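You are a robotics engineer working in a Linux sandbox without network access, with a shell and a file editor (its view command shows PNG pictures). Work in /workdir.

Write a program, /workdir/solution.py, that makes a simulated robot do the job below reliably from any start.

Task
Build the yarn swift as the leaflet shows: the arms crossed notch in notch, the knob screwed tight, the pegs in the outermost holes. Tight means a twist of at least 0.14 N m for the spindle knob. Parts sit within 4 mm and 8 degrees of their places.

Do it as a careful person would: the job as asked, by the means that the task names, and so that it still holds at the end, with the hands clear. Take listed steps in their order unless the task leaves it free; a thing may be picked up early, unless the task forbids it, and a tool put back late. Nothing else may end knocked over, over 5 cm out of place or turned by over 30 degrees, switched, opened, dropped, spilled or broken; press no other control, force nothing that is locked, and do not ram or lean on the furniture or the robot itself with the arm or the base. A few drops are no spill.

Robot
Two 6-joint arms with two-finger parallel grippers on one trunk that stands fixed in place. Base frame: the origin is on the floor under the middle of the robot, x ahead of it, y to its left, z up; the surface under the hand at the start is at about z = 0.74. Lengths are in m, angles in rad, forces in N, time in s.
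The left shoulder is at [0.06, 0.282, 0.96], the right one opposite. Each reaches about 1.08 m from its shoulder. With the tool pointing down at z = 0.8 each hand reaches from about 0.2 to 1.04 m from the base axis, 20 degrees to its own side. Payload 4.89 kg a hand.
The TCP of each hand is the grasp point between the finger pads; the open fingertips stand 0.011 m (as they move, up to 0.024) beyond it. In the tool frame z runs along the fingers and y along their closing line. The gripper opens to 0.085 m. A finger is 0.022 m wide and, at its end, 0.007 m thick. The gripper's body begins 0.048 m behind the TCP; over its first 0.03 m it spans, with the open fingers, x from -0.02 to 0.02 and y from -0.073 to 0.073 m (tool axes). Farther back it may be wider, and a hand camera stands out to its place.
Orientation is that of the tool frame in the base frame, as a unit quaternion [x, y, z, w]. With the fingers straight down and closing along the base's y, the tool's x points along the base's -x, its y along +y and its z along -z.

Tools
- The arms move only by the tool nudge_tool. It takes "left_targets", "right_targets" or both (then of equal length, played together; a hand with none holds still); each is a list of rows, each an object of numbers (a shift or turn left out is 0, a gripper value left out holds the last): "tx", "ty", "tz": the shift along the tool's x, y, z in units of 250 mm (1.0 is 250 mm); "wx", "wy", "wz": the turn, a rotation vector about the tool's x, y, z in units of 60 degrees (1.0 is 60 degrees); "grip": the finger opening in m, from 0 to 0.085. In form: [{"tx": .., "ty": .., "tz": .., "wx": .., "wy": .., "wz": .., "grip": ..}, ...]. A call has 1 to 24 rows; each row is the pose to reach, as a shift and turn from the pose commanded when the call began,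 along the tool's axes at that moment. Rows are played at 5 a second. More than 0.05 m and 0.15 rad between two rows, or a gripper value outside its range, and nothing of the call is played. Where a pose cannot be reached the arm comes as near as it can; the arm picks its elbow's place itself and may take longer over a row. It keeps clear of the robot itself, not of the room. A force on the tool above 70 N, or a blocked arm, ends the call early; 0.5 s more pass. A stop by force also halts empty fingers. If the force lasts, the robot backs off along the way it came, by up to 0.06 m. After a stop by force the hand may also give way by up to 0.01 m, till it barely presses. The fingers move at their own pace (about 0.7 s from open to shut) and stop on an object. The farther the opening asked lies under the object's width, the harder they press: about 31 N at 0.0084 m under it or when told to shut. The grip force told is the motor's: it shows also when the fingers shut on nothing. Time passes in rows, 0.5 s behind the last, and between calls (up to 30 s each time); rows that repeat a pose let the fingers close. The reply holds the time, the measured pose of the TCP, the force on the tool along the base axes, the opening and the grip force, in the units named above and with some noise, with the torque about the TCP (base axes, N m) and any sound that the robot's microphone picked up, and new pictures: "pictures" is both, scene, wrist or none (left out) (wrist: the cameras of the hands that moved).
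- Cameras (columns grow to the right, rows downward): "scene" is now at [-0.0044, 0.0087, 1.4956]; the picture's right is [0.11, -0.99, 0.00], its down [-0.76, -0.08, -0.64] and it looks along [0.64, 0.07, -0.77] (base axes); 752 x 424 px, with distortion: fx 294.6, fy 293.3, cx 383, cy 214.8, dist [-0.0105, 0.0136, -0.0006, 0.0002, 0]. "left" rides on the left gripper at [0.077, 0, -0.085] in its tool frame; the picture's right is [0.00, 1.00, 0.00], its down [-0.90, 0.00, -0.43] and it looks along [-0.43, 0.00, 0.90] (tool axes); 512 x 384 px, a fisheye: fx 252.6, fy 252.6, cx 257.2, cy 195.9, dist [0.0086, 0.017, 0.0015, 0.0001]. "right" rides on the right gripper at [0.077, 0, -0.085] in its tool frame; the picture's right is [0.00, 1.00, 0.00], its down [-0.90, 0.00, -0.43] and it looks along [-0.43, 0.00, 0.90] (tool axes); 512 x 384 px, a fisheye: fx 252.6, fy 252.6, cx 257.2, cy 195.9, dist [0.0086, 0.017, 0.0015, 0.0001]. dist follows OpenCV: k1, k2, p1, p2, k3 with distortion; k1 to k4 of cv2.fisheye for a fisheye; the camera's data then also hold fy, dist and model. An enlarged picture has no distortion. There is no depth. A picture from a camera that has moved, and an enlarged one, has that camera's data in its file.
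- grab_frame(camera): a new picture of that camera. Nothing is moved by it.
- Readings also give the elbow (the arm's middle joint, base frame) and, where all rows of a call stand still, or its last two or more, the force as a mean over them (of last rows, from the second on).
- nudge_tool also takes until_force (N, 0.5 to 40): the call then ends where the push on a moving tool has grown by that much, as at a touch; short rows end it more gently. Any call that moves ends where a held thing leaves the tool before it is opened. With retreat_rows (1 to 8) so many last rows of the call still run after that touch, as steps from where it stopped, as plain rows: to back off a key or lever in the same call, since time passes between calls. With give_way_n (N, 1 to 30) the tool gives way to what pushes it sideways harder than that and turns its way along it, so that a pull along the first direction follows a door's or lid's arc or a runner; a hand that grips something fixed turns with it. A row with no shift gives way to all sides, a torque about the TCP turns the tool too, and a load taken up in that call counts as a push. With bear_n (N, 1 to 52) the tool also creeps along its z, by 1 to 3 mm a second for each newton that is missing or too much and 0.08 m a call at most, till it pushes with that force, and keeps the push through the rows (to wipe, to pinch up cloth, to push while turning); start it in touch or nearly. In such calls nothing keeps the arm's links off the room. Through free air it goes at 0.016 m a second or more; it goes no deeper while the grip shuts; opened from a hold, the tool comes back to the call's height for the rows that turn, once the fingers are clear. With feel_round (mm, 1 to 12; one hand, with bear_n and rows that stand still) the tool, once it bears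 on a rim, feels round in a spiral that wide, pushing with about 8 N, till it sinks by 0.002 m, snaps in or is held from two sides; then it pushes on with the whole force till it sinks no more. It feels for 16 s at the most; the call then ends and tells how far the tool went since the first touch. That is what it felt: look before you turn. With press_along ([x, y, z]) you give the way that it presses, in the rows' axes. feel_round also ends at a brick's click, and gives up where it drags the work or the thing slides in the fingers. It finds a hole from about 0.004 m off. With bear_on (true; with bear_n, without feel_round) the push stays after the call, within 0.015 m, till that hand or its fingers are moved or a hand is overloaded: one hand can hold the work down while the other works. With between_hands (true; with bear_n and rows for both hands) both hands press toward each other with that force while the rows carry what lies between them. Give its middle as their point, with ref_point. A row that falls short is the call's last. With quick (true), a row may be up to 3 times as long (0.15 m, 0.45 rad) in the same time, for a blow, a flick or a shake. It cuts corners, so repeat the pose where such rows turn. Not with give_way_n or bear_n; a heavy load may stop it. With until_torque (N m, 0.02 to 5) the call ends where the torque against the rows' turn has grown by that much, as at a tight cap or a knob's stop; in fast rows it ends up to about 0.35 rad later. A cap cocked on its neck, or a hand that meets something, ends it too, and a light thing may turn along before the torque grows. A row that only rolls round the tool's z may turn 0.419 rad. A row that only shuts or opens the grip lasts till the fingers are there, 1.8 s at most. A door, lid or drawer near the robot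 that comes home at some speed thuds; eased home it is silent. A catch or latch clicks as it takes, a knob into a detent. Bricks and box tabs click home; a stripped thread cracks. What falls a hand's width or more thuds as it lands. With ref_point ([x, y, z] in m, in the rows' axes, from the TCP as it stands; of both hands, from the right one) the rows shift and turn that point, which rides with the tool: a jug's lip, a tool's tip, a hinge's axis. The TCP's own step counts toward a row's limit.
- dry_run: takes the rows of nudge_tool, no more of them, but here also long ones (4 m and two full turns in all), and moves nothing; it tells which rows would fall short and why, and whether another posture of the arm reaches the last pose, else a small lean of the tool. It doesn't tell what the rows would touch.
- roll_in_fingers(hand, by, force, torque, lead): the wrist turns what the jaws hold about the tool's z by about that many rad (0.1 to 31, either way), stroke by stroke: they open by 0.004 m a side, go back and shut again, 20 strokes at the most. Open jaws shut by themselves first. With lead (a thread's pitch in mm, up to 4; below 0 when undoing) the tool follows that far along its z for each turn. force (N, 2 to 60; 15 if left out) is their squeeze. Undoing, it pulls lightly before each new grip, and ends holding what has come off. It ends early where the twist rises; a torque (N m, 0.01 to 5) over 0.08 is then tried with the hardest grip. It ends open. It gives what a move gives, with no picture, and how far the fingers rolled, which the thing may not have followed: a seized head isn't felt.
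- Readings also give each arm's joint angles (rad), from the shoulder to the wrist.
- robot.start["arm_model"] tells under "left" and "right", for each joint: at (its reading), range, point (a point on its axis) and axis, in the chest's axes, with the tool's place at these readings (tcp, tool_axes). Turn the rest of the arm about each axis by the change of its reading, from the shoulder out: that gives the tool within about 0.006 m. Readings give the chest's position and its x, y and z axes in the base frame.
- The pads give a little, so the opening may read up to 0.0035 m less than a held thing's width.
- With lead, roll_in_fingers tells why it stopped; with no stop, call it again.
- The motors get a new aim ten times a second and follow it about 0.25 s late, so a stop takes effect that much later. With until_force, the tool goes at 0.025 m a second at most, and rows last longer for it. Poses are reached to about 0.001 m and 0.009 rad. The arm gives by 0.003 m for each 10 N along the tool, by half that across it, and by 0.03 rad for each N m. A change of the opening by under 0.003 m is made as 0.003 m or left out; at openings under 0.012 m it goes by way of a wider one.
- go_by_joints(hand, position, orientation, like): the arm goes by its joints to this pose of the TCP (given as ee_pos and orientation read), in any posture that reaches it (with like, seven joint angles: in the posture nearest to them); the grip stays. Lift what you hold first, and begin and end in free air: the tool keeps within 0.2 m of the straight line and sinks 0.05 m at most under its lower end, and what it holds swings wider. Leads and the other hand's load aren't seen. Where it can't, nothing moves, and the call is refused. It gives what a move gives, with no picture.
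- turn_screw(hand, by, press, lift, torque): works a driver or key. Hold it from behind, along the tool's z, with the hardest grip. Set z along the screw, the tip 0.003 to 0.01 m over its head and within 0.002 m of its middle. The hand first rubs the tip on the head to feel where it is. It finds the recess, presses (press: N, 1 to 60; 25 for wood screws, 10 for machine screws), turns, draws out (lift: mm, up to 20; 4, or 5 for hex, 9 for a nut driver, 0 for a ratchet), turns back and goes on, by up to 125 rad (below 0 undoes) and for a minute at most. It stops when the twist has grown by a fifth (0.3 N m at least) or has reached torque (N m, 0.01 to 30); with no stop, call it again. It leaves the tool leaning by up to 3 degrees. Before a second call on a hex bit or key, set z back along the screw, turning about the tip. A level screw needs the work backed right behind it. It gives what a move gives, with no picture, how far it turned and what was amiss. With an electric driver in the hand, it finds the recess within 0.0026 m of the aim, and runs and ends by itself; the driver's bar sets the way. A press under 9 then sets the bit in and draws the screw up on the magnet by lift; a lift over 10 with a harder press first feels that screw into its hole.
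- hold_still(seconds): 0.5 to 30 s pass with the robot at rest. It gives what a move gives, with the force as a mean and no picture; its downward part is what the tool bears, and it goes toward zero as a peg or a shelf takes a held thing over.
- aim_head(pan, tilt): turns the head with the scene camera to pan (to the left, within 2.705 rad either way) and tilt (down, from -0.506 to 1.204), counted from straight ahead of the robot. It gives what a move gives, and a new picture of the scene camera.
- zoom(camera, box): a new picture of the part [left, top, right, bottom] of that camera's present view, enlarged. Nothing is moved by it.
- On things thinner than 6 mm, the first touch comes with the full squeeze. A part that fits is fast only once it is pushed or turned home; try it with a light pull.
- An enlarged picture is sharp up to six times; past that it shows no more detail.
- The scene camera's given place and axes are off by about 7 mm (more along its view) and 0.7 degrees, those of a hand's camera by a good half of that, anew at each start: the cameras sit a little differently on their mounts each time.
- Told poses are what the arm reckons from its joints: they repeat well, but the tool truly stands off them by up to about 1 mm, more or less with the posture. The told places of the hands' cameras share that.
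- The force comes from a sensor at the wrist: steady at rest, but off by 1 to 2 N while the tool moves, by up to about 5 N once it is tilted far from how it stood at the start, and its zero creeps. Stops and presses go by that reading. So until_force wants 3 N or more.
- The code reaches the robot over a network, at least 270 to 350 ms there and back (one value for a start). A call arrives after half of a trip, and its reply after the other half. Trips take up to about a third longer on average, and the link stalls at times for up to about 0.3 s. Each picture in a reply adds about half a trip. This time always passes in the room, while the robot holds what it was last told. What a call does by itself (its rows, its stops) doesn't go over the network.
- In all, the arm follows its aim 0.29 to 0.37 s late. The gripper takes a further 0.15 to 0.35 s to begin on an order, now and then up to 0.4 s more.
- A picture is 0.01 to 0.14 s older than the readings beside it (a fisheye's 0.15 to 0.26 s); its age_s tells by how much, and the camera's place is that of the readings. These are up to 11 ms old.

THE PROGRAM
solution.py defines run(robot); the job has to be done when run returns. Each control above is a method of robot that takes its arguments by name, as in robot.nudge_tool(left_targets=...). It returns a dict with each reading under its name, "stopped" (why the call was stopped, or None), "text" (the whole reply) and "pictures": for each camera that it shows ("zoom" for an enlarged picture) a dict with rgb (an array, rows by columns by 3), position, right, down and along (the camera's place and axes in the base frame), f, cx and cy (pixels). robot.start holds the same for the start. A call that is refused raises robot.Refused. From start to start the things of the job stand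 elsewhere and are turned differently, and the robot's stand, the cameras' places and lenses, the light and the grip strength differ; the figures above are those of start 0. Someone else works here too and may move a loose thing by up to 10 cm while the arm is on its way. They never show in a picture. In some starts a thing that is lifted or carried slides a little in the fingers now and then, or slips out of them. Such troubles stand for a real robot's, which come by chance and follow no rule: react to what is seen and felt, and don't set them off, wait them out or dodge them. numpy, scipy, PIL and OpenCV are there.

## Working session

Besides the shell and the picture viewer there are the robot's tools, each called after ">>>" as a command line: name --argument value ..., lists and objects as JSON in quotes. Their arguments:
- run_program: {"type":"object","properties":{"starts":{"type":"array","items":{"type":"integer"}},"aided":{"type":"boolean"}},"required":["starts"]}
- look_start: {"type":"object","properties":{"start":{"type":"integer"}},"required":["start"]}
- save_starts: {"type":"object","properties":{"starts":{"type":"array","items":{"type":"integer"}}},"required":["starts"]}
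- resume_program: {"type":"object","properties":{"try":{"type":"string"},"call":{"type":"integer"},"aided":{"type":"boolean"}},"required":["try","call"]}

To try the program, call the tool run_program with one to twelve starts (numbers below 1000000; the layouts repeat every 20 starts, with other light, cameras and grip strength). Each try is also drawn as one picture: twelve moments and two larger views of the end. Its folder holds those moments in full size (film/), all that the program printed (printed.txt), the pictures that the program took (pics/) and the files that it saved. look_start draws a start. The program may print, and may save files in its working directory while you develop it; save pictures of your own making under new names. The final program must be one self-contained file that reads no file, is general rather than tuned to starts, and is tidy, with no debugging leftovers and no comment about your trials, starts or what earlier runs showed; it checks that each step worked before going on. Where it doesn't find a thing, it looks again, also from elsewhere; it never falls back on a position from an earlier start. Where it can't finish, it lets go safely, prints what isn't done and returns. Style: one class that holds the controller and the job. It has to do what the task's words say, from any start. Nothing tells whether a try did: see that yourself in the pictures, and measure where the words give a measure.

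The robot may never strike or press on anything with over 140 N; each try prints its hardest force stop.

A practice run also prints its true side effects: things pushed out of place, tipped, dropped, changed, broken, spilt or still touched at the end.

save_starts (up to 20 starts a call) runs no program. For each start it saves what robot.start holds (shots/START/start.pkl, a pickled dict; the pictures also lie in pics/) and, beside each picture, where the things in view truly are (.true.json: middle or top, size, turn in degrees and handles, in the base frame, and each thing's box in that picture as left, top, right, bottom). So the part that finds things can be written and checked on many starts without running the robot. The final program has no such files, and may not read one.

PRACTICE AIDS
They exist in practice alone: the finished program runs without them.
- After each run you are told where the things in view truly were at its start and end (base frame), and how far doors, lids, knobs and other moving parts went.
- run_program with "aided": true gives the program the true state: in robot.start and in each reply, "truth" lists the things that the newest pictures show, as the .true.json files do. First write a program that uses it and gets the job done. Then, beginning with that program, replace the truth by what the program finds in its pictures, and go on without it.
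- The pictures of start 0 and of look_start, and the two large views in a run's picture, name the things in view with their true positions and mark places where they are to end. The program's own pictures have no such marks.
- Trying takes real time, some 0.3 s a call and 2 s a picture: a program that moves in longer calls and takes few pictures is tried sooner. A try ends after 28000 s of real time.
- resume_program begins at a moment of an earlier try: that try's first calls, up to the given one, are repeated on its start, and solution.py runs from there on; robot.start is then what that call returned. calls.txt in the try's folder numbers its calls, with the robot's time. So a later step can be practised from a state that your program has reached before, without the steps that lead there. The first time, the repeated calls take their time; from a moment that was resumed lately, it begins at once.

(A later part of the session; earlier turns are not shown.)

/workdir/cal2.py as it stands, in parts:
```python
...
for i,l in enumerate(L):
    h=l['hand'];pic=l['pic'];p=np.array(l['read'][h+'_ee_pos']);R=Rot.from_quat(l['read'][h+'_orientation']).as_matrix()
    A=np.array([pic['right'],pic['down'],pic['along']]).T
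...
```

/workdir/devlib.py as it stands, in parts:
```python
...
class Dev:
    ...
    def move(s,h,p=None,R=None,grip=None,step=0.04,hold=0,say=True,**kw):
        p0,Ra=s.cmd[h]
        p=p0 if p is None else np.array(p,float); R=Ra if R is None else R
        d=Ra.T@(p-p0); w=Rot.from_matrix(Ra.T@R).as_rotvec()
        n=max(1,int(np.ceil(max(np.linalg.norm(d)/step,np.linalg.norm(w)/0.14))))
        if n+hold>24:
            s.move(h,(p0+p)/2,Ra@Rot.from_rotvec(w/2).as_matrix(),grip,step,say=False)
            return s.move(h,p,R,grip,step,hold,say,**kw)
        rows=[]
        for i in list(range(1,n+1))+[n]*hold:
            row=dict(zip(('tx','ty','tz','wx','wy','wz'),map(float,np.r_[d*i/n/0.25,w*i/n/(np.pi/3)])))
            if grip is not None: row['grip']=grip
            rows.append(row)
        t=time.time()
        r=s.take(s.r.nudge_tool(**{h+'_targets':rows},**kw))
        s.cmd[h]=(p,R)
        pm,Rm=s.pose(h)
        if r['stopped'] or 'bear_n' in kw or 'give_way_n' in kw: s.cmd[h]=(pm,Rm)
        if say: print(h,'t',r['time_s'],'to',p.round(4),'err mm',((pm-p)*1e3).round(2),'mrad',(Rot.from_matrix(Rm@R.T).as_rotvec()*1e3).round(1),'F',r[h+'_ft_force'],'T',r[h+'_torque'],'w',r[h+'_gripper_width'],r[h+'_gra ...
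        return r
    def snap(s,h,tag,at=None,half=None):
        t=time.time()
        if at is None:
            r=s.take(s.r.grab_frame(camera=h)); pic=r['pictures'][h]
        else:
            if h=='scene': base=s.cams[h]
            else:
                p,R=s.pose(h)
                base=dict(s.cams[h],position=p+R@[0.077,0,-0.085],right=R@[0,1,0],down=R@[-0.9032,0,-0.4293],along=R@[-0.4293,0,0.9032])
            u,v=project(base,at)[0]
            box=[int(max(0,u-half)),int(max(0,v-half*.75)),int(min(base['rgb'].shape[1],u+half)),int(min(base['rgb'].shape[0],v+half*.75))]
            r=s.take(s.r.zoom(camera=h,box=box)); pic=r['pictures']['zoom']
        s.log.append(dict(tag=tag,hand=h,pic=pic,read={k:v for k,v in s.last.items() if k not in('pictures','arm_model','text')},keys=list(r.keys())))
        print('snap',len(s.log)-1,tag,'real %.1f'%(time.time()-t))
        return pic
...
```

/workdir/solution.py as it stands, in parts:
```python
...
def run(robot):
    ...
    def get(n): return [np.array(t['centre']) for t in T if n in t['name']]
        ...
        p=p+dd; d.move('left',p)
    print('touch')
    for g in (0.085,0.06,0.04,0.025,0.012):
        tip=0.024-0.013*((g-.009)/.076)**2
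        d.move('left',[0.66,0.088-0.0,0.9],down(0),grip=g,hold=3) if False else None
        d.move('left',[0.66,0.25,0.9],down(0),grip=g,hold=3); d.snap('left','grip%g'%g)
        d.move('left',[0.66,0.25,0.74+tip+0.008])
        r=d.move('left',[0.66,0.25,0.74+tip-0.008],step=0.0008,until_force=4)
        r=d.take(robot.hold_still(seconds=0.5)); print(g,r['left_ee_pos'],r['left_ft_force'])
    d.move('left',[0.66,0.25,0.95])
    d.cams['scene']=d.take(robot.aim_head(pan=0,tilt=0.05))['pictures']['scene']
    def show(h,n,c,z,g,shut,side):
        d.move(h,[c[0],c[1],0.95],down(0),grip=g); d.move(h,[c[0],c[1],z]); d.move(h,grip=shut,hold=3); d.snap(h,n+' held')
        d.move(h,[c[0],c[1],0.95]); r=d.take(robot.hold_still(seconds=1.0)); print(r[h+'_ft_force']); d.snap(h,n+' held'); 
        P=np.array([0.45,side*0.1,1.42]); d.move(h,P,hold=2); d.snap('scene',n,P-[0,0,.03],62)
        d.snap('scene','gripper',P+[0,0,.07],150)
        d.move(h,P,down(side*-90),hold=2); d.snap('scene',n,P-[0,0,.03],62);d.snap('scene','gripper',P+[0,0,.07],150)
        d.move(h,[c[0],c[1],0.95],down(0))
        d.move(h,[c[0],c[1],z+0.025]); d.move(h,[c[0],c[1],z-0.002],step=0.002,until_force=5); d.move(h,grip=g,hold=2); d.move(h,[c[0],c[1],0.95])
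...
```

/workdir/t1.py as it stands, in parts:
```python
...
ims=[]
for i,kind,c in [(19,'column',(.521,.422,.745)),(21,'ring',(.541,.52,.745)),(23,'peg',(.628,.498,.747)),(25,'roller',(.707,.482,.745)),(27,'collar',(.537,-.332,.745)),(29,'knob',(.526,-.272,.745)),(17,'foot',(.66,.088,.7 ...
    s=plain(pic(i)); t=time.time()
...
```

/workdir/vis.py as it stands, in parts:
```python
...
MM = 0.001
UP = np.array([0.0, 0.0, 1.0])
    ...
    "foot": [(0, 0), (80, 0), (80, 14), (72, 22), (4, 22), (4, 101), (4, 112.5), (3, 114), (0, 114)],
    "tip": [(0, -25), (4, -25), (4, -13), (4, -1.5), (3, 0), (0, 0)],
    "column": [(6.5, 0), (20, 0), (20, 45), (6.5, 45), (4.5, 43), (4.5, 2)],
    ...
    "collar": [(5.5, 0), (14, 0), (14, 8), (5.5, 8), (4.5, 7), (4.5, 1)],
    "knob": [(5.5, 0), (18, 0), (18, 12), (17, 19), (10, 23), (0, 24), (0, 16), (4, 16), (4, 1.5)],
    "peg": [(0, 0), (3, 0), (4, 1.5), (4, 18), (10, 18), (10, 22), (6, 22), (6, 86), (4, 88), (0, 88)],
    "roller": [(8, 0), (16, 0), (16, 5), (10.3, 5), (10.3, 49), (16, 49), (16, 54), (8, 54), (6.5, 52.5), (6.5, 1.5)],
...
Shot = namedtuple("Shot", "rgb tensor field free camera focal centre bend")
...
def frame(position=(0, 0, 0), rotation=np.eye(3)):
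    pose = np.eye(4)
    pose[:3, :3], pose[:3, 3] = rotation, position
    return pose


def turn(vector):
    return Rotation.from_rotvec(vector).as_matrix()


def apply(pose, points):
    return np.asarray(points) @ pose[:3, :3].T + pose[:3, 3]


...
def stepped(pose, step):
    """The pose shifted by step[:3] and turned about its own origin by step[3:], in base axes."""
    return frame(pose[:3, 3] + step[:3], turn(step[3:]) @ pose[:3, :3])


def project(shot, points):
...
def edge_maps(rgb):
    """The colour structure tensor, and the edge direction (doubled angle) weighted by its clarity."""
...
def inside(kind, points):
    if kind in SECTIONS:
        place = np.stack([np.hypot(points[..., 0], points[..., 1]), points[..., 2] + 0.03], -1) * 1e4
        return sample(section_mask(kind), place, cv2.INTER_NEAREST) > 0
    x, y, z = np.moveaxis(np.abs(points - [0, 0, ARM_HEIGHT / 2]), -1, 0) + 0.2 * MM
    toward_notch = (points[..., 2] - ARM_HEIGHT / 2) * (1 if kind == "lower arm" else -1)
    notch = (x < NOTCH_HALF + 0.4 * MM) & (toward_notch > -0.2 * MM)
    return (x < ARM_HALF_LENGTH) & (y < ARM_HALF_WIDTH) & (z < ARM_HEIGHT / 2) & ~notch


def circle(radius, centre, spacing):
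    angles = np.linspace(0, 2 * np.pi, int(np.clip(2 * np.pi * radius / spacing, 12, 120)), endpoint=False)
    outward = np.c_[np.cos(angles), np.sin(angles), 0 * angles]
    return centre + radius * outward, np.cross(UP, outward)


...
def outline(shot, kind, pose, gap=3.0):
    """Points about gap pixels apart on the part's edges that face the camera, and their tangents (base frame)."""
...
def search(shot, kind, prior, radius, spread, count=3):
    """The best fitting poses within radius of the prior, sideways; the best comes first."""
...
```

View /workdir/tmp/a.png

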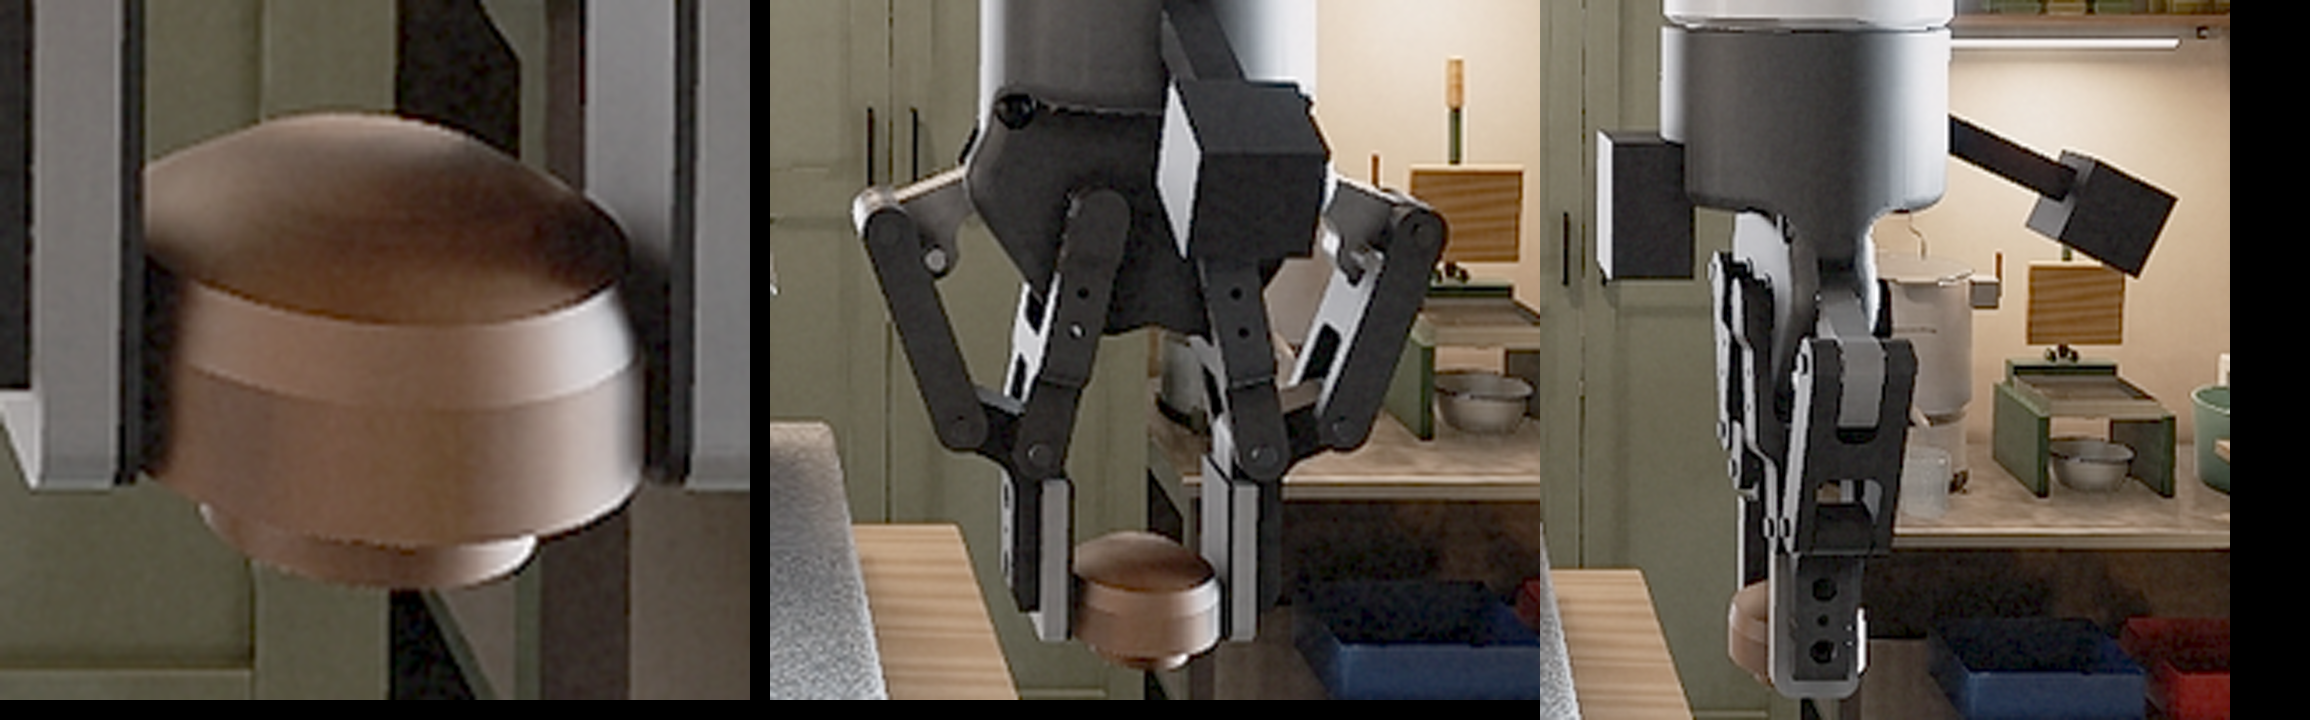

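View /workdir/tmp/b.png

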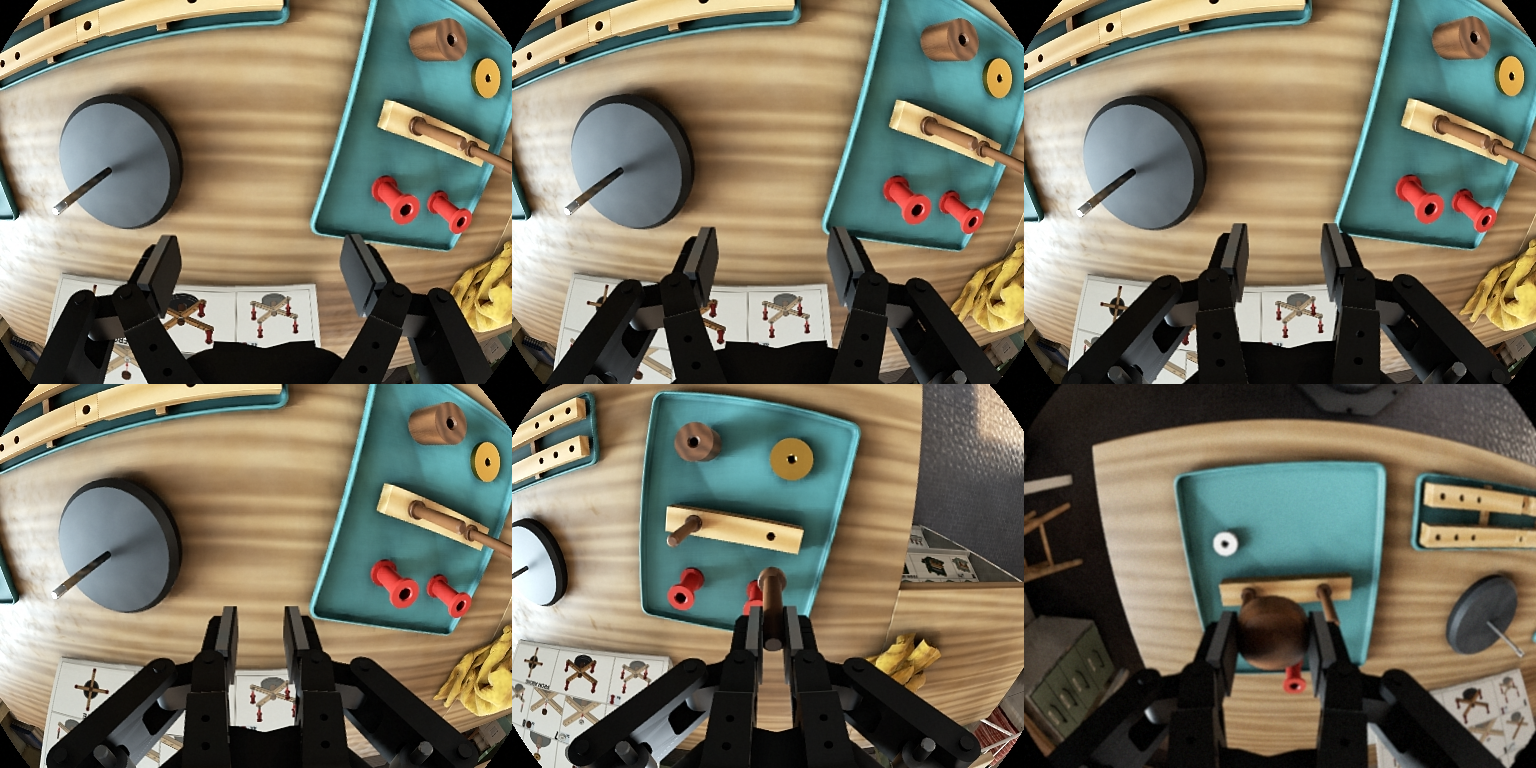

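```bash
cd /workdir; python3 - <<'EOF'
s=open('vis.py').read()
s=s.replace('"tip": [(0, -25), (4, -25), (4, -13), (4, -1.5), (3, 0), (0, 0)],','"tip": [(0, -13), (4, -13), (4, -1.5), (3, 0), (0, 0)],')
s=s.replace('[(5.5, 0), (18, 0), (18, 12), (17, 19), (10, 23), (0, 24), (0, 16), (4, 16), (4, 1.5)]','[(5.5, 0), (12, 0), (12, 5), (18, 5), (18, 15), (17, 20), (0, 24), (0, 16), (4, 16), (4, 1.5)]')
s=s.replace('(10, 18), (10, 22), (6, 22)','(10, 18), (10, 23), (6, 23)')
open('vis.py','w').write(s)
EOF
cat > ctl.py <<'EOF'
from vis import *
#BEGIN
HANDS = ("left", "right")
TOOL_DOWN = np.diag([-1.0, 1.0, -1.0])
CAMERA_MOUNT = frame((0.077, 0, -0.085), Rotation.from_matrix(
    [[0, -0.9027, -0.4302], [1, 0, 0], [0, -0.4302, 0.9027]]).as_matrix())
WIDE_OPEN = 0.085
FOOT_HEIGHT, SPINDLE_HEIGHT, TRAY_FLOOR = 0.022, 0.114, 0.005
Part = namedtuple("Part", "width height hold")
PARTS = {
    "column": Part(0.040, 0.045, 0.022),
    "ring": Part(0.048, 0.008, 0.0015),
    "lower arm": Part(0.026, 0.018, 0.002),
    "upper arm": Part(0.026, 0.018, 0.002),
    "collar": Part(0.028, 0.008, 0.0015),
    "knob": Part(0.036, 0.024, 0.004),
    "peg": Part(0.012, 0.088, 0.064),
    "roller": Part(0.032, 0.054, 0.040),
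}


def pointing_down(yaw=0.0, lean=(0, 0)):
    return turn(yaw * UP) @ turn([*lean, 0]) @ TOOL_DOWN


def heading(pose):
    return np.arctan2(pose[1, 0], pose[0, 0])


def wrapped(angle, period=2 * np.pi):
    return (angle + period / 2) % period - period / 2


def fingertip(opening):
    """How far the fingertips stand beyond the TCP."""
    return 0.0243 - 0.058 + np.sqrt(0.058 ** 2 - (opening / 2 - 0.0052) ** 2)


def gripper_boxes(opening):
    """The hand as boxes (lowest corner, highest corner) in the tool frame."""
    gap, tip = opening / 2, fingertip(opening)
    finger = np.array([[(-0.011, gap, tip - 0.040), (0.011, gap + 0.0075, tip)],
                       [(-0.008, gap, tip - 0.040), (0.008, gap + 0.015, tip - 0.006)],
                       [(-0.020, gap, tip - 0.066), (0.020, gap + 0.031, tip - 0.038)],
                       [(-0.020, 0, -0.090), (0.020, 0.075, tip - 0.065)]])
    return np.vstack([finger, np.sort(finger * [1, -1, 1], axis=1)])


def mask_out(shot, points, margin=1.5 * MM):
    """Marks the hull of these points as not to be used in the picture."""
    hull = cv2.convexHull(np.clip(project(shot, points), -3000, 3000).round().astype(np.int32))
    cv2.fillPoly(shot.free, [hull], 0)
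    cv2.polylines(shot.free, [hull], True, 0, 1 + int(2 * margin * shot.focal[0] / 0.11))


def corners_of(box):
    return np.stack(np.meshgrid(*box.T), -1).reshape(-1, 3)


class SwiftBuilder:
    def __init__(self, robot):
        self.robot = robot
        self.reading = dict(robot.start)
        self.mount = {hand: CAMERA_MOUNT for hand in HANDS}
        self.foot = {}
        self.skyline = 0.74 + SPINDLE_HEIGHT

    # ---- moving

    def call(self, control, **arguments):
        reply = getattr(self.robot, control)(**arguments)
        self.reading.update(reply)
        return reply

    def tool(self, hand):
        return frame(self.reading[hand + "_ee_pos"], Rotation.from_quat(self.reading[hand + "_orientation"]).as_matrix())

    def opening(self, hand):
        return self.reading[hand + "_gripper_width"]

    def play(self, hand, steps, grip=None, **options):
        """Plays rows given as shifts and turns along the tool's axes; says whether they ran to their end."""
        rows = [dict(zip(("tx", "ty", "tz", "wx", "wy", "wz"), map(float, np.r_[step[:3] / 0.25, step[3:] * 3 / np.pi])),
                     **({} if grip is None else {"grip": float(grip)})) for step in steps]
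        return self.call("nudge_tool", **{hand + "_targets": rows}, **options)["stopped"] is None

    def step_to(self, hand, goal):
        change = np.linalg.inv(self.tool(hand)) @ goal
        return np.r_[change[:3, 3], Rotation.from_matrix(change[:3, :3]).as_rotvec()]

    def move(self, hand, goal, grip=None, pace=0.045):
        step = self.step_to(hand, goal)
        count = int(np.ceil(1.5 * max(np.linalg.norm(step[:3]) / pace, np.linalg.norm(step[3:]) / 0.14, 0.1)))
        if count > 23:
            halfway = self.tool(hand) @ frame(step[:3] / 2, turn(step[3:] / 2))
            return self.move(hand, halfway, grip, pace) and self.move(hand, goal, grip, pace)
        share = np.append(np.arange(1, count + 1) / count, 1)
        return self.play(hand, (share ** 2 * (3 - 2 * share))[:, None] * step, grip)

    def settle(self, hand, goal):
        self.move(hand, goal)
        for _ in range(4):
            miss = goal[:3, 3] - self.tool(hand)[:3, 3]
            if np.hypot(*miss[:2]) < 0.3 * MM:
                break
            self.move(hand, goal)
        note("settle", miss * 1e3)

    def rise_to(self, hand, height):
        tool = self.tool(hand)
        if height > tool[2, 3] + 2 * MM:
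            self.move(hand, frame((height - tool[2, 3]) * UP) @ tool)

    def travel(self, hand, goal, grip=None, hang=0.025):
        height = self.skyline + hang + 0.015
        self.rise_to(hand, height)
        over = frame(max(height - goal[2, 3], 0) * UP) @ goal
        self.move(hand, over, grip)
        if over[2, 3] > goal[2, 3]:
            self.move(hand, goal)

    def lower(self, hand, depth, force=5.0, slow_first=0.0, slow_last=0.005):
        """Lowers the hand by depth or to a touch, slowly over the first and the last stretch; True if untouched."""
        slow_first, slow_last = min(slow_first, depth / 2), min(slow_last, depth / 2)
        marks = np.unique(np.r_[np.arange(MM, slow_first, MM), np.linspace(slow_first, depth - slow_last, 5)[1:],
                                depth - np.arange(0, slow_last, MM)])
        way = np.r_[-self.tool(hand)[2, :3], 0, 0, 0]
        return self.play(hand, marks[:, None] * way, until_force=force)

    def set_grip(self, hand, opening):
        self.play(hand, np.zeros((2, 6)), opening)

    # ---- looking

    def look(self, hand, at=None, margin=0.01):
        """A picture from a hand's camera: the whole view, or enlarged around the points at."""
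        if at is None:
            picture = self.call("grab_frame", camera=hand)["pictures"][hand]
        else:
            lens = self.robot.start["pictures"][hand]
            camera = self.tool(hand) @ self.mount[hand]
            pixels = project(Shot(*[None] * 4, camera, lens["f"], [lens["cx"], lens["cy"]], lens["dist"]), np.array(at))
            border = margin * lens["f"] / np.linalg.norm(np.array(at) - camera[:3, 3], axis=1).min()
            middle, half = (pixels.min(0) + pixels.max(0)) / 2, max(np.ptp(pixels, axis=0).max() / 2 + border, 45)
            box = np.clip(np.r_[middle - half, middle + half], 0, lens["rgb"].shape[1::-1] * 2)
            picture = self.call("zoom", camera=hand, box=[int(side) for side in box])["pictures"]["zoom"]
        axes = Rotation.from_matrix(np.array([picture[key] for key in ("right", "down", "along")]).T).as_matrix()
        tool = frame(self.tool(hand)[:3, 3], axes @ CAMERA_MOUNT[:3, :3].T)
        shot = make_shot(picture, tool @ self.mount[hand])
        for box in gripper_boxes(self.opening(hand)):
            mask_out(shot, apply(tool, corners_of(box)))
        return shot

    def calibrate(self, hand, foot):
        """Finds how the hand's camera sits on its mount from several views of the foot."""
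        views = [(0, (0, 0), 0), (0, (0, 0.4), 0.015), (0, (0, -0.4), -0.015), (1.4, (0, 0), 0.03),
                 (0, (0.35, 0), 0), (0, (-0.35, 0), 0), (-1.4, (0, 0), -0.03)]
        marks = np.array([FOOT_HEIGHT * UP, SPINDLE_HEIGHT * UP])
        tools, seen = [], []
        for yaw, lean, aside in views:
            rotation = pointing_down(yaw, lean)
            self.travel(hand, frame(foot + marks[1] - rotation @ [0.015, aside, 0.055], rotation), WIDE_OPEN)
            rim = circle(0.08, foot, 0.02)[0]
            shot = self.look(hand, np.vstack([rim, foot + marks[1]]), 0.01 if seen else 0.025)
            found = search(shot, "foot", frame(foot), 0.015 if seen else 0.04, np.array([0.02, 0.02, 0.02, 0.02, 0.02, 0]))[0]
            note("cal", found)
            foot = found.pose[:3, 3] if not seen else foot
            tools.append(shot.camera @ np.linalg.inv(self.mount[hand]))
            seen.append(apply(np.linalg.inv(shot.camera) @ found.pose, marks))

        def misses(values):
            mount = stepped(CAMERA_MOUNT, values[:6])
            errors = [apply(tool @ mount, points) - values[6:] - marks for tool, points in zip(tools, seen)]
            return np.r_[np.ravel(errors) / (0.3 * MM), values[:6] / np.repeat([0.005, 0.008], 3)]

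        solved = least_squares(misses, np.r_[np.zeros(6), foot], loss="soft_l1", x_scale=MM)
        note("mount", solved.x * 1e3, "\n", (solved.fun[:-6] * 0.3).reshape(-1, 6).round(2))
        self.mount[hand], self.foot[hand] = stepped(CAMERA_MOUNT, solved.x[:6]), solved.x[6:]

    # ---- handling

    def body(self, kind, pose):
        part = PARTS[kind]
        reach = 0.04 if "arm" in kind else max(part.width / 2, 0.01)
        return apply(pose, corners_of(np.array([(-reach, -reach, 0), (reach, reach, part.height)])))

    def pick(self, hand, kind, pose, yaw):
        part = PARTS[kind]
        opening = part.width + 0.012
        rotation = pointing_down(yaw)

        def grasp(pose):
            offset = -0.035 * rotation[:, 0] if "arm" in kind else 0
            return frame(pose[:3, 3] + offset + (part.hold + fingertip(part.width)) * UP, rotation)

        self.travel(hand, frame((part.height - part.hold + 0.03) * UP) @ grasp(pose), opening)
        found = search(self.look(hand, self.body(kind, pose)), kind, pose, 0.008,
                       np.array([0.005, 0.005, 0.003, 0, 0, 0.03 * ("arm" in kind)]))[0]
        note("pick", kind, found, (found.pose[:3, 3] - pose[:3, 3]) * 1e3)
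        pose = found.pose
        if "arm" in kind:
            rotation = pointing_down(yaw + wrapped(heading(pose) - yaw, np.pi))
        self.settle(hand, frame((part.height - part.hold + 0.004) * UP) @ grasp(pose))
        free = self.lower(hand, self.tool(hand)[2, 3] - grasp(pose)[2, 3])
        self.set_grip(hand, 0)
        note("gripped", free, self.opening(hand), self.reading[hand + "_ft_force"])
        grip = np.linalg.inv(self.tool(hand)) @ pose
        return grip

    def holding_at(self, hand, kind, grip, point, yaw):
        """The tool pose that holds the part upright at point, with the arm's heading or the tool's at yaw."""
        held = (frame(rotation=pointing_down(yaw)) @ grip)[:3, :3]
        rotation = Rotation.align_vectors([UP], [held[:, 2]])[0].as_matrix() @ pointing_down(yaw)
        if "arm" in kind:
            rotation = turn(wrapped(yaw - heading(rotation @ grip[:3, :3]), np.pi) * UP) @ rotation
        return frame(point - rotation @ grip[:3, 3], rotation)

    def fit_part(self, hand, kind, grip, target_kind, target, mouth, depth, yaw, release=True):
        part = PARTS[kind]
        aside = [0, 0.03, 0] if "arm" in kind else [-0.006 - part.width * 0.3, 0, 0]
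        hover = self.holding_at(hand, kind, grip, apply(target, mouth) + 0.02 * UP + pointing_down(yaw) @ aside, yaw)
        self.travel(hand, hover, hang=grip[2, 3])
        held = self.tool(hand) @ grip
        shot = self.look(hand, np.vstack([self.body(kind, held), apply(target, mouth)]), 0.012)
        found = search(shot, kind, held, 0.006, np.array([0.002, 0.002, 0.002, 0.03, 0.03, 0.02 * ("arm" in kind)]))[0]
        new_grip = self.mount[hand] @ np.linalg.inv(shot.camera) @ found.pose
        note("in hand", kind, found, "change", (new_grip[:3, 3] - grip[:3, 3]) * 1e3, "axis", new_grip[:3, 2] * 1e3)
        grip = new_grip
        mask_out(shot, outline(shot, kind, found.pose)[0])
        found = search(shot, target_kind, target, 0.006, np.array([0.003, 0.003, 0.0003, 0, 0, 0.02 * ("arm" in target_kind)]))[0]
        note("target", target_kind, found, (apply(found.pose, mouth) - apply(target, mouth)) * 1e3)
        point = apply(found.pose, mouth)
        self.settle(hand, self.holding_at(hand, kind, grip, point + 0.003 * UP, yaw))
        free = self.lower(hand, depth + 0.003 + 0.003, 5, slow_first=0.008, slow_last=0.007)
        note("inserted", free, "left", (apply(self.tool(hand), grip[:3, 3]) - point + depth * UP) * 1e3,
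             self.reading[hand + "_ft_force"], self.reading[hand + "_torque"])
        if release:
            self.set_grip(hand, part.width + 0.012)
            self.rise_to(hand, self.skyline + 0.04)

    def park(self, hand):
        side = 1 if hand == "left" else -1
        self.travel(hand, frame((self.centre[0] - 0.05, self.centre[1] + side * 0.38, 1.02), pointing_down()))

    def build(self):
        truth = self.robot.start["truth"]

        def true(name):
            return [frame((*t["centre"][:2], t["foot_top_z"][0]), turn(np.radians(t["yaw"]) * UP * ("arm" in name)))
                    for t in truth if name in t["name"] and "tray" not in t["name"]]

        self.centre = true("foot")[0][:3, 3]
        self.park("left")
        self.calibrate("right", self.centre)
        self.park("right")
        self.calibrate("left", self.centre)
        level = FOOT_HEIGHT
        for hand, kind, pose, yaw, goal_yaw, rise in [
                ("left", "column", true("column")[0], 0, 0, 0.045), ("left", "ring", true("ring")[0], 0, 0, 0.008),
                ("left", "lower arm", true("arm")[0], -np.pi / 2, -np.pi / 2, 0), ("left", "upper arm", true("arm")[1], -np.pi / 2, 0, 0.018),
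                ("right", "collar", true("collar")[0], np.pi / 2, 0, 0.008), ("right", "knob", true("knob")[0], np.pi / 2, 0, 0)]:
            if kind == "collar":
                self.park("left")
            grip = self.pick(hand, kind, pose, yaw)
            self.fit_part(hand, kind, grip, "tip", frame(self.foot[hand] + SPINDLE_HEIGHT * UP), np.zeros(3),
                          SPINDLE_HEIGHT - level, goal_yaw, kind != "knob")
            level += rise


def make_shot(picture, camera):
    rgb = picture["rgb"]
    centre = np.array([picture["cx"], picture["cy"]])
    bend = np.array(picture["dist"]) if picture.get("model") == "fisheye" else None
    free = np.zeros(rgb.shape[:2], np.uint8)
    free[3:-3, 3:-3] = 1
    if bend is not None:
        rows, columns = np.indices(free.shape)
        free[np.hypot(columns - centre[0], rows - centre[1]) > 1.1 * picture["f"]] = 0
    return Shot(rgb, *edge_maps(rgb), free, camera, np.array([picture["f"], picture.get("fy", picture["f"])]), centre, bend)


def run(robot):
    SwiftBuilder(robot).build()
#END
def note(*a): pass
EOF
cat > shim.py <<'EOF'


# ---- development recorder
import pickle as _pickle, time as _time
np.set_printoptions(precision=2, suppress=True, linewidth=170)
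_count = [0]
def note(*a):
    def f(x):
        if isinstance(x, Sighting):
            return "<%s ax %s h %.1f s %.2f>" % (x.pose[:3, 3] * 1e3, x.pose[:2, 2] * 1e3, np.degrees(heading(x.pose)), x.support)
        return x
    print("#%d" % _count[0], *map(f, a))
class _Recorder:
    def __init__(self, robot):
        self._robot, self.start, self.Refused = robot, robot.start, robot.Refused
        self.log = [("start", {}, self._slim(robot.start))]
    def _slim(self, r):
        r = dict(r)
        r["pictures"] = {k: {a: b for a, b in p.items() if a != "rgb"} for k, p in r.get("pictures", {}).items()}
        return r
    def __getattr__(self, name):
        def call(**k):
            try:
                r = getattr(self._robot, name)(**k)
            except self.Refused as e:
                note("REFUSED", name, e); self.log.append((name, k, str(e))); raise
            _count[0] += 1
            self.log.append((name, k, self._slim(r)))
            extra = [l for l in r["text"].split("\n") if not l.startswith(("time_s", "left_", "right_", "chest", "head pan", "left joints", "right joints"))]
            extra = [l for l in extra if "f, cx and cy of its own" not in l and "changed by as much as was asked" not in l and l.strip() and not l.startswith("taken")]
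            if extra: note("TEXT", name, " | ".join(extra))
            return r
        return call
_run = run
def run(robot):
    rec = _Recorder(robot); t = _time.time()
    try:
        _run(rec)
    finally:
        _pickle.dump(rec.log, open("log.pkl", "wb"))
        print("real", round(_time.time() - t), "cpu", round(_time.process_time()))
EOF
cat > build.py <<'EOF'
import sys,re
v=open('vis.py').read(); c=open('ctl.py').read().split('#BEGIN\n')[1].split('#END')[0]
s=v+'\n\n'+c+open('shim.py').read()
if len(sys.argv)>1: s+=open(sys.argv[1]).read()
open('solution.py','w').write(s)
EOF
python3 build.py; python3 -c "import solution"; df -h . | tail -1
```

```text
/dev/vda        252G  1.5G   80G   2% /
```

>>> run_program --starts '[0]' --aided true

```text
start 0: the program ran to its end; ended at 272 s after 132 calls; force stops 0; side effects: sw knob is still touched; picture: runs/005_start0/film.png
truly, at the start (base frame, m): swift foot middle [0.66, 0.088, 0.797], turned -90.0 degrees; spindle column middle [0.521, 0.422, 0.767], turned -101.0 degrees; thrust ring middle [0.541, 0.52, 0.749], turned -101.0 degrees; nylon collar middle [0.537, -0.332, 0.749], turned -180.0 degrees; swift arm middle [0.459, 0.085, 0.762], turned -87.0 degrees; swift arm middle [0.509, 0.088, 0.762], turned -87.0 degrees; swift peg middle [0.628, 0.498, 0.791], turned -101.0 degrees; yarn roller middle [0.707, 0.482, 0.772], turned -101.0 degrees; swift peg middle [0.611, 0.41, 0.791], turned -101.0 degrees; yarn roller middle [0.689, 0.394, 0.772], turned -101.0 degrees; swift peg middle [0.593, -0.216, 0.791], turned -87.0 degrees; yarn roller middle [0.724, -0.249, 0.772], turned 9.0 degrees; swift peg middle [0.598, -0.306, 0.791], turned -87.0 degrees; yarn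 roller middle [0.641, -0.287, 0.772], turned -86.0 degrees; spindle knob middle [0.526, -0.272, 0.757], turned -40.0 degrees; spindle parts tray middle [0.619, 0.454, 0.751], turned -101.0 degrees
truly, at the end (base frame, m): swift foot middle [0.66, 0.088, 0.797], turned -90.0 degrees; spindle column middle [0.521, 0.422, 0.767], turned -106.0 degrees; thrust ring middle [0.66, 0.088, 0.766], turned -110.0 degrees; nylon collar middle [0.661, 0.088, 0.792], turned 95.0 degrees; swift arm middle [0.66, 0.089, 0.779], turned -91.0 degrees; swift arm middle [0.66, 0.088, 0.779], turned 1.0 degrees; swift peg middle [0.628, 0.498, 0.791], turned -101.0 degrees; yarn roller middle [0.707, 0.482, 0.772], turned -101.0 degrees; swift peg middle [0.611, 0.41, 0.791], turned -101.0 degrees; yarn roller middle [0.689, 0.394, 0.772], turned -101.0 degrees; swift peg middle [0.593, -0.216, 0.791], turned -87.0 degrees; yarn roller middle [0.724, -0.249, 0.772], turned 9.0 degrees; swift peg middle [0.598, -0.306, 0.791], turned -87.0 degrees; yarn roller middle [0.641, -0.287, 0.772], turned -86.0 degrees; spindle knob middle [0.66, 0.088, 0.861], turned -129.0 degrees; swift arm tray middle [0.484, 0.087, 0.746], turned -87.0 degrees
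.8] [0.06, 0.01, 0.0]
#54 pick ring <[541.04 520.92 744.39] ax [0. 0.] h -0.0 s 0.93> [ 0.04  0.92 -0.61]
#56 settle [-0.16  0.22  0.26]
#58 gripped True 0.0468 [-0.1, 0.0, 0.3]
#61 in hand ring <[680.81  87.79 873.83] ax [0.56 0.17] h -0.5 s 0.94> change [ 0.09 -0.46 -0.24] axis [  -8.65    3.2  -999.96]
#61 target tip <[660.08  88.67 853.88] ax [-0.  0.] h 0.0 s 0.91> [-0.   -0.04 -0.  ]
#62 settle [ 0.26  0.07 -0.65]
#63 inserted True left [-0.08  0.15 -2.45] [0.0, -0.3, -0.8] [0.04, 0.01, 0.01]
#68 pick lower arm <[459.57  86.08 752.31] ax [ 0. -0.] h -86.7 s 0.77> [ 0.57  1.08 -0.69]
#73 settle [0.56 0.34 0.29]
#75 gripped True 0.0259 [0.1, -0.5, 0.5]
#78 in hand lower arm <[690.62  88.48 873.43] ax [-1.66  9.55] h -89.7 s 0.82> change [-0.15  0.44 -0.45] axis [  15.87   -3.24 -999.87]
#78 target tip <[660.3   88.54 853.89] ax [0. 0.] h -0.0 s 0.78> [ 0.22 -0.17  0.01]
#79 settle [-0.16  0.02 -0.98]
#80 inserted True left [ 0.16  0.18 -2.48] [-0.4, -0.4, -0.6] [0.02, -0.06, 0.01]
#85 pick upper arm <[509.68  88.52 752.36] ax [ 0. -0.] h -86.7 s 1.00> [ 0.68  0.52 -0.64]
#86 settle [ 0.27 -0.12  0.03]
#88 gripped True 0.0259 [0.5, -0.5, 0.5]
#91 in hand upper arm <[661.03 118.94 873.46] ax [-1.7   3.68] h -0.4 s 0.86> change [-0.31 -0.08  0.09] axis [  -4.09    4.77 -999.98]
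#91 target tip <[660.49  88.92 853.88] ax [0. 0.] h 0.0 s 0.68> [0.4  0.21 0.  ]
#96 settle [ 0.5   0.22 -0.34]
#97 inserted True left [ 0.7  -0.18 -2.71] [-0.2, -0.3, -0.5] [0.03, -0.07, 0.02]
#103 pick collar <[ 536.72 -332.17  745.29] ax [-0. -0.] h 0.0 s 0.83> [-0.28 -0.17  0.29]
#104 settle [ 0.02 -0.07  0.51]
#106 gripped True 0.0281 [0.2, 0.4, 0.7]
#109 in hand collar <[674.35  88.   873.82] ax [-9.83 -2.35] h -90.0 s 0.83> change [-0.04  0.08  0.17] axis [  10.72    7.21 -999.92]
#109 target tip <[659.89  88.07 853.38] ax [-0.  0.] h 0.0 s 0.86> [0.22 0.11 0.  ]
#114 settle [-0.01  0.63 -0.33]
#115 inserted True left [-0.17  0.39 -2.77] [0.0, 0.1, 0.6] [-0.01, 0.01, 0.02]
#120 pick knob <[ 525.21 -272.45  744.36] ax [ 0. -0.] h 0.0 s 0.76> [-0.79 -0.45 -0.64]
#121 settle [-0.19  0.15  0.33]
#123 gripped True 0.0355 [0.2, 0.5, 0.8]
#126 in hand knob <[677.07  88.02 872.25] ax [-14.4   -3.85] h -89.9 s 0.61> change [-1.12 -0.05  0.71] axis [  19.28   -6.02 -999.8 ]
#126 target tip <[659.92  88.07 853.38] ax [0. 0.] h -0.0 s 0.81> [ 0.24  0.11 -0.  ]
#131 settle [-0.36 -0.24  0.25]
#132 inserted False left [ 0.54 -0.1   7.15] [0.2, -0.1, 1.3] [0.01, -0.03, 0.0]
real 253 cpu 5
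```

```bash
cd /workdir; R=$(ls -d runs/*|tail -1); echo $R; cut -c1-220 $R/printed.txt
```

```text
runs/005_start0
#3 cal <[657.99  82.77 743.65] ax [1.12 4.59] h -0.0 s 0.86>
#5 cal <[659.83  83.05 743.84] ax [1.42 5.71] h -0.0 s 0.94>
#7 cal <[656.27  82.89 742.76] ax [2.69 4.88] h -0.0 s 0.89>
#9 cal <[664.29  85.52 743.56] ax [-6.    1.66] h 0.0 s 0.93>
#11 cal <[658.06  81.58 741.89] ax [2.1  7.05] h -0.0 s 0.86>
#13 cal <[657.99  84.59 745.12] ax [2.2  5.23] h -0.0 s 0.79>
#15 cal <[654.21  88.89 743.78] ax [ 8.76 -0.39] h 0.0 s 0.77>
#15 mount [ -1.31   3.67   4.39  -5.41  -1.53  -0.26 659.68  87.96 739.38] 
 [[-0.02 -0.17 -0.06 -0.05 -0.24 -0.06]
 [ 0.07  0.14  0.01  0.07  0.2   0.01]
 [-0.1  -0.06 -0.06  0.01 -0.06 -0.06]
 [-0.13  0.06  0.03 -0.21 -0.01  0.03]
 [ 0.09 -0.06  0.01  0.14  0.09  0.01]
 [-0.   -0.07  0.18  0.08 -0.08  0.18]
 [-0.13  0.11 -0.09  0.16  0.13 -0.09]]
#18 cal <[662.04  90.11 738.29] ax [-8.88  4.29] h 0.0 s 0.59>
#20 cal <[659.4   90.68 733.55] ax [4.93 1.44] h -0.0 s 0.96>
#22 cal <[663.94  90.53 735.01] ax [5.44 0.37] h -0.0 s 0.93>
#24 cal <[658.57  90.71 733.83] ax [-0.25  3.66] h 0.0 s 0.85>
#26 cal <[662.18  92.5  737.  ] ax [-5.07 -5.19] h -0.0 s 0.67>
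#28 cal <[661.83  88.39 737.23] ax [-0.17 -0.1 ] h -0.0 s 0.52>
#30 cal <[662.06  87.6  733.82] ax [ 3.25 -5.3 ] h 0.0 s 0.95>
#30 mount [  2.13  -1.94  -5.62  -0.64  -1.4    0.34 660.09  88.71 739.88] 
 [[-0.04 -0.32  4.13 -0.99  0.02  4.13]
 [ 0.    0.18 -0.31  0.33  0.27 -0.31]
 [ 0.11  0.04 -0.35  0.48  0.01 -0.35]
 [-0.03  0.   -0.32 -0.02  0.2  -0.32]
 [ 0.15 -0.02  1.82 -0.43 -0.55  1.81]
 [-0.05 -0.05  3.36 -0.19 -0.12  3.36]
 [-0.04  0.23 -0.36  0.18 -0.14 -0.36]]
#33 pick column <[521.25 422.96 744.85] ax [0. 0.] h 0.0 s 0.94> [ 0.25  0.96 -0.15]
#38 settle [0.65 0.46 0.13]
#40 gripped True 0.0391 [0.2, -0.2, 0.5]
#41 TEXT nudge_tool stopped in row 5 (left hand): the held thing left the tool; the commanded pose is now the measured one
#43 in hand column <[675.79  88.64 872.77] ax [-2.21 -0.54] h 0.0 s 0.01> change [1.63 0.21 0.68] axis [   4.99   -0.9  -999.99]
#43 target tip <[660.32  88.71 853.89] ax [-0.  0.] h -0.0 s 0.90> [ 0.23 -0.    0.01]
#48 settle [-0.27  0.29  0.62]
#49 inserted False left [ 0.11  0.25 70.08] [-1.6, 0.0, 2.8] [0.06, 0.01, 0.0]
#54 pick ring <[541.04 520.92 744.39] ax [0. 0.] h -0.0 s 0.93> [ 0.04  0.92 -0.61]
#56 settle [-0.16  0.22  0.26]
#58 gripped True 0.0468 [-0.1, 0.0, 0.3]
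#61 in hand ring <[680.81  87.79 873.83] ax [0.56 0.17] h -0.5 s 0.94> change [ 0.09 -0.46 -0.24] axis [  -8.65    3.2  -999.96]
#61 target tip <[660.08  88.67 853.88] ax [-0.  0.] h 0.0 s 0.91> [-0.   -0.04 -0.  ]
#62 settle [ 0.26  0.07 -0.65]
#63 inserted True left [-0.08  0.15 -2.45] [0.0, -0.3, -0.8] [0.04, 0.01, 0.01]
#68 pick lower arm <[459.57  86.08 752.31] ax [ 0. -0.] h -86.7 s 0.77> [ 0.57  1.08 -0.69]
#73 settle [0.56 0.34 0.29]
#75 gripped True 0.0259 [0.1, -0.5, 0.5]
#78 in hand lower arm <[690.62  88.48 873.43] ax [-1.66  9.55] h -89.7 s 0.82> change [-0.15  0.44 -0.45] axis [  15.87   -3.24 -999.87]
#78 target tip <[660.3   88.54 853.89] ax [0. 0.] h -0.0 s 0.78> [ 0.22 -0.17  0.01]
#79 settle [-0.16  0.02 -0.98]
#80 inserted True left [ 0.16  0.18 -2.48] [-0.4, -0.4, -0.6] [0.02, -0.06, 0.01]
#85 pick upper arm <[509.68  88.52 752.36] ax [ 0. -0.] h -86.7 s 1.00> [ 0.68  0.52 -0.64]
#86 settle [ 0.27 -0.12  0.03]
#88 gripped True 0.0259 [0.5, -0.5, 0.5]
#91 in hand upper arm <[661.03 118.94 873.46] ax [-1.7   3.68] h -0.4 s 0.86> change [-0.31 -0.08  0.09] axis [  -4.09    4.77 -999.98]
#91 target tip <[660.49  88.92 853.88] ax [0. 0.] h 0.0 s 0.68> [0.4  0.21 0.  ]
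#96 settle [ 0.5   0.22 -0.34]
#97 inserted True left [ 0.7  -0.18 -2.71] [-0.2, -0.3, -0.5] [0.03, -0.07, 0.02]
#103 pick collar <[ 536.72 -332.17  745.29] ax [-0. -0.] h 0.0 s 0.83> [-0.28 -0.17  0.29]
#104 settle [ 0.02 -0.07  0.51]
#106 gripped True 0.0281 [0.2, 0.4, 0.7]
#109 in hand collar <[674.35  88.   873.82] ax [-9.83 -2.35] h -90.0 s 0.83> change [-0.04  0.08  0.17] axis [  10.72    7.21 -999.92]
#109 target tip <[659.89  88.07 853.38] ax [-0.  0.] h 0.0 s 0.86> [0.22 0.11 0.  ]
#114 settle [-0.01  0.63 -0.33]
#115 inserted True left [-0.17  0.39 -2.77] [0.0, 0.1, 0.6] [-0.01, 0.01, 0.02]
#120 pick knob <[ 525.21 -272.45  744.36] ax [ 0. -0.] h 0.0 s 0.76> [-0.79 -0.45 -0.64]
#121 settle [-0.19  0.15  0.33]
#123 gripped True 0.0355 [0.2, 0.5, 0.8]
#126 in hand knob <[677.07  88.02 872.25] ax [-14.4   -3.85] h -89.9 s 0.61> change [-1.12 -0.05  0.71] axis [  19.28   -6.02 -999.8 ]
#126 target tip <[659.92  88.07 853.38] ax [0. 0.] h -0.0 s 0.81> [ 0.24  0.11 -0.  ]
#131 settle [-0.36 -0.24  0.25]
#132 inserted False left [ 0.54 -0.1   7.15] [0.2, -0.1, 1.3] [0.01, -0.03, 0.0]
real 253 cpu 5
```

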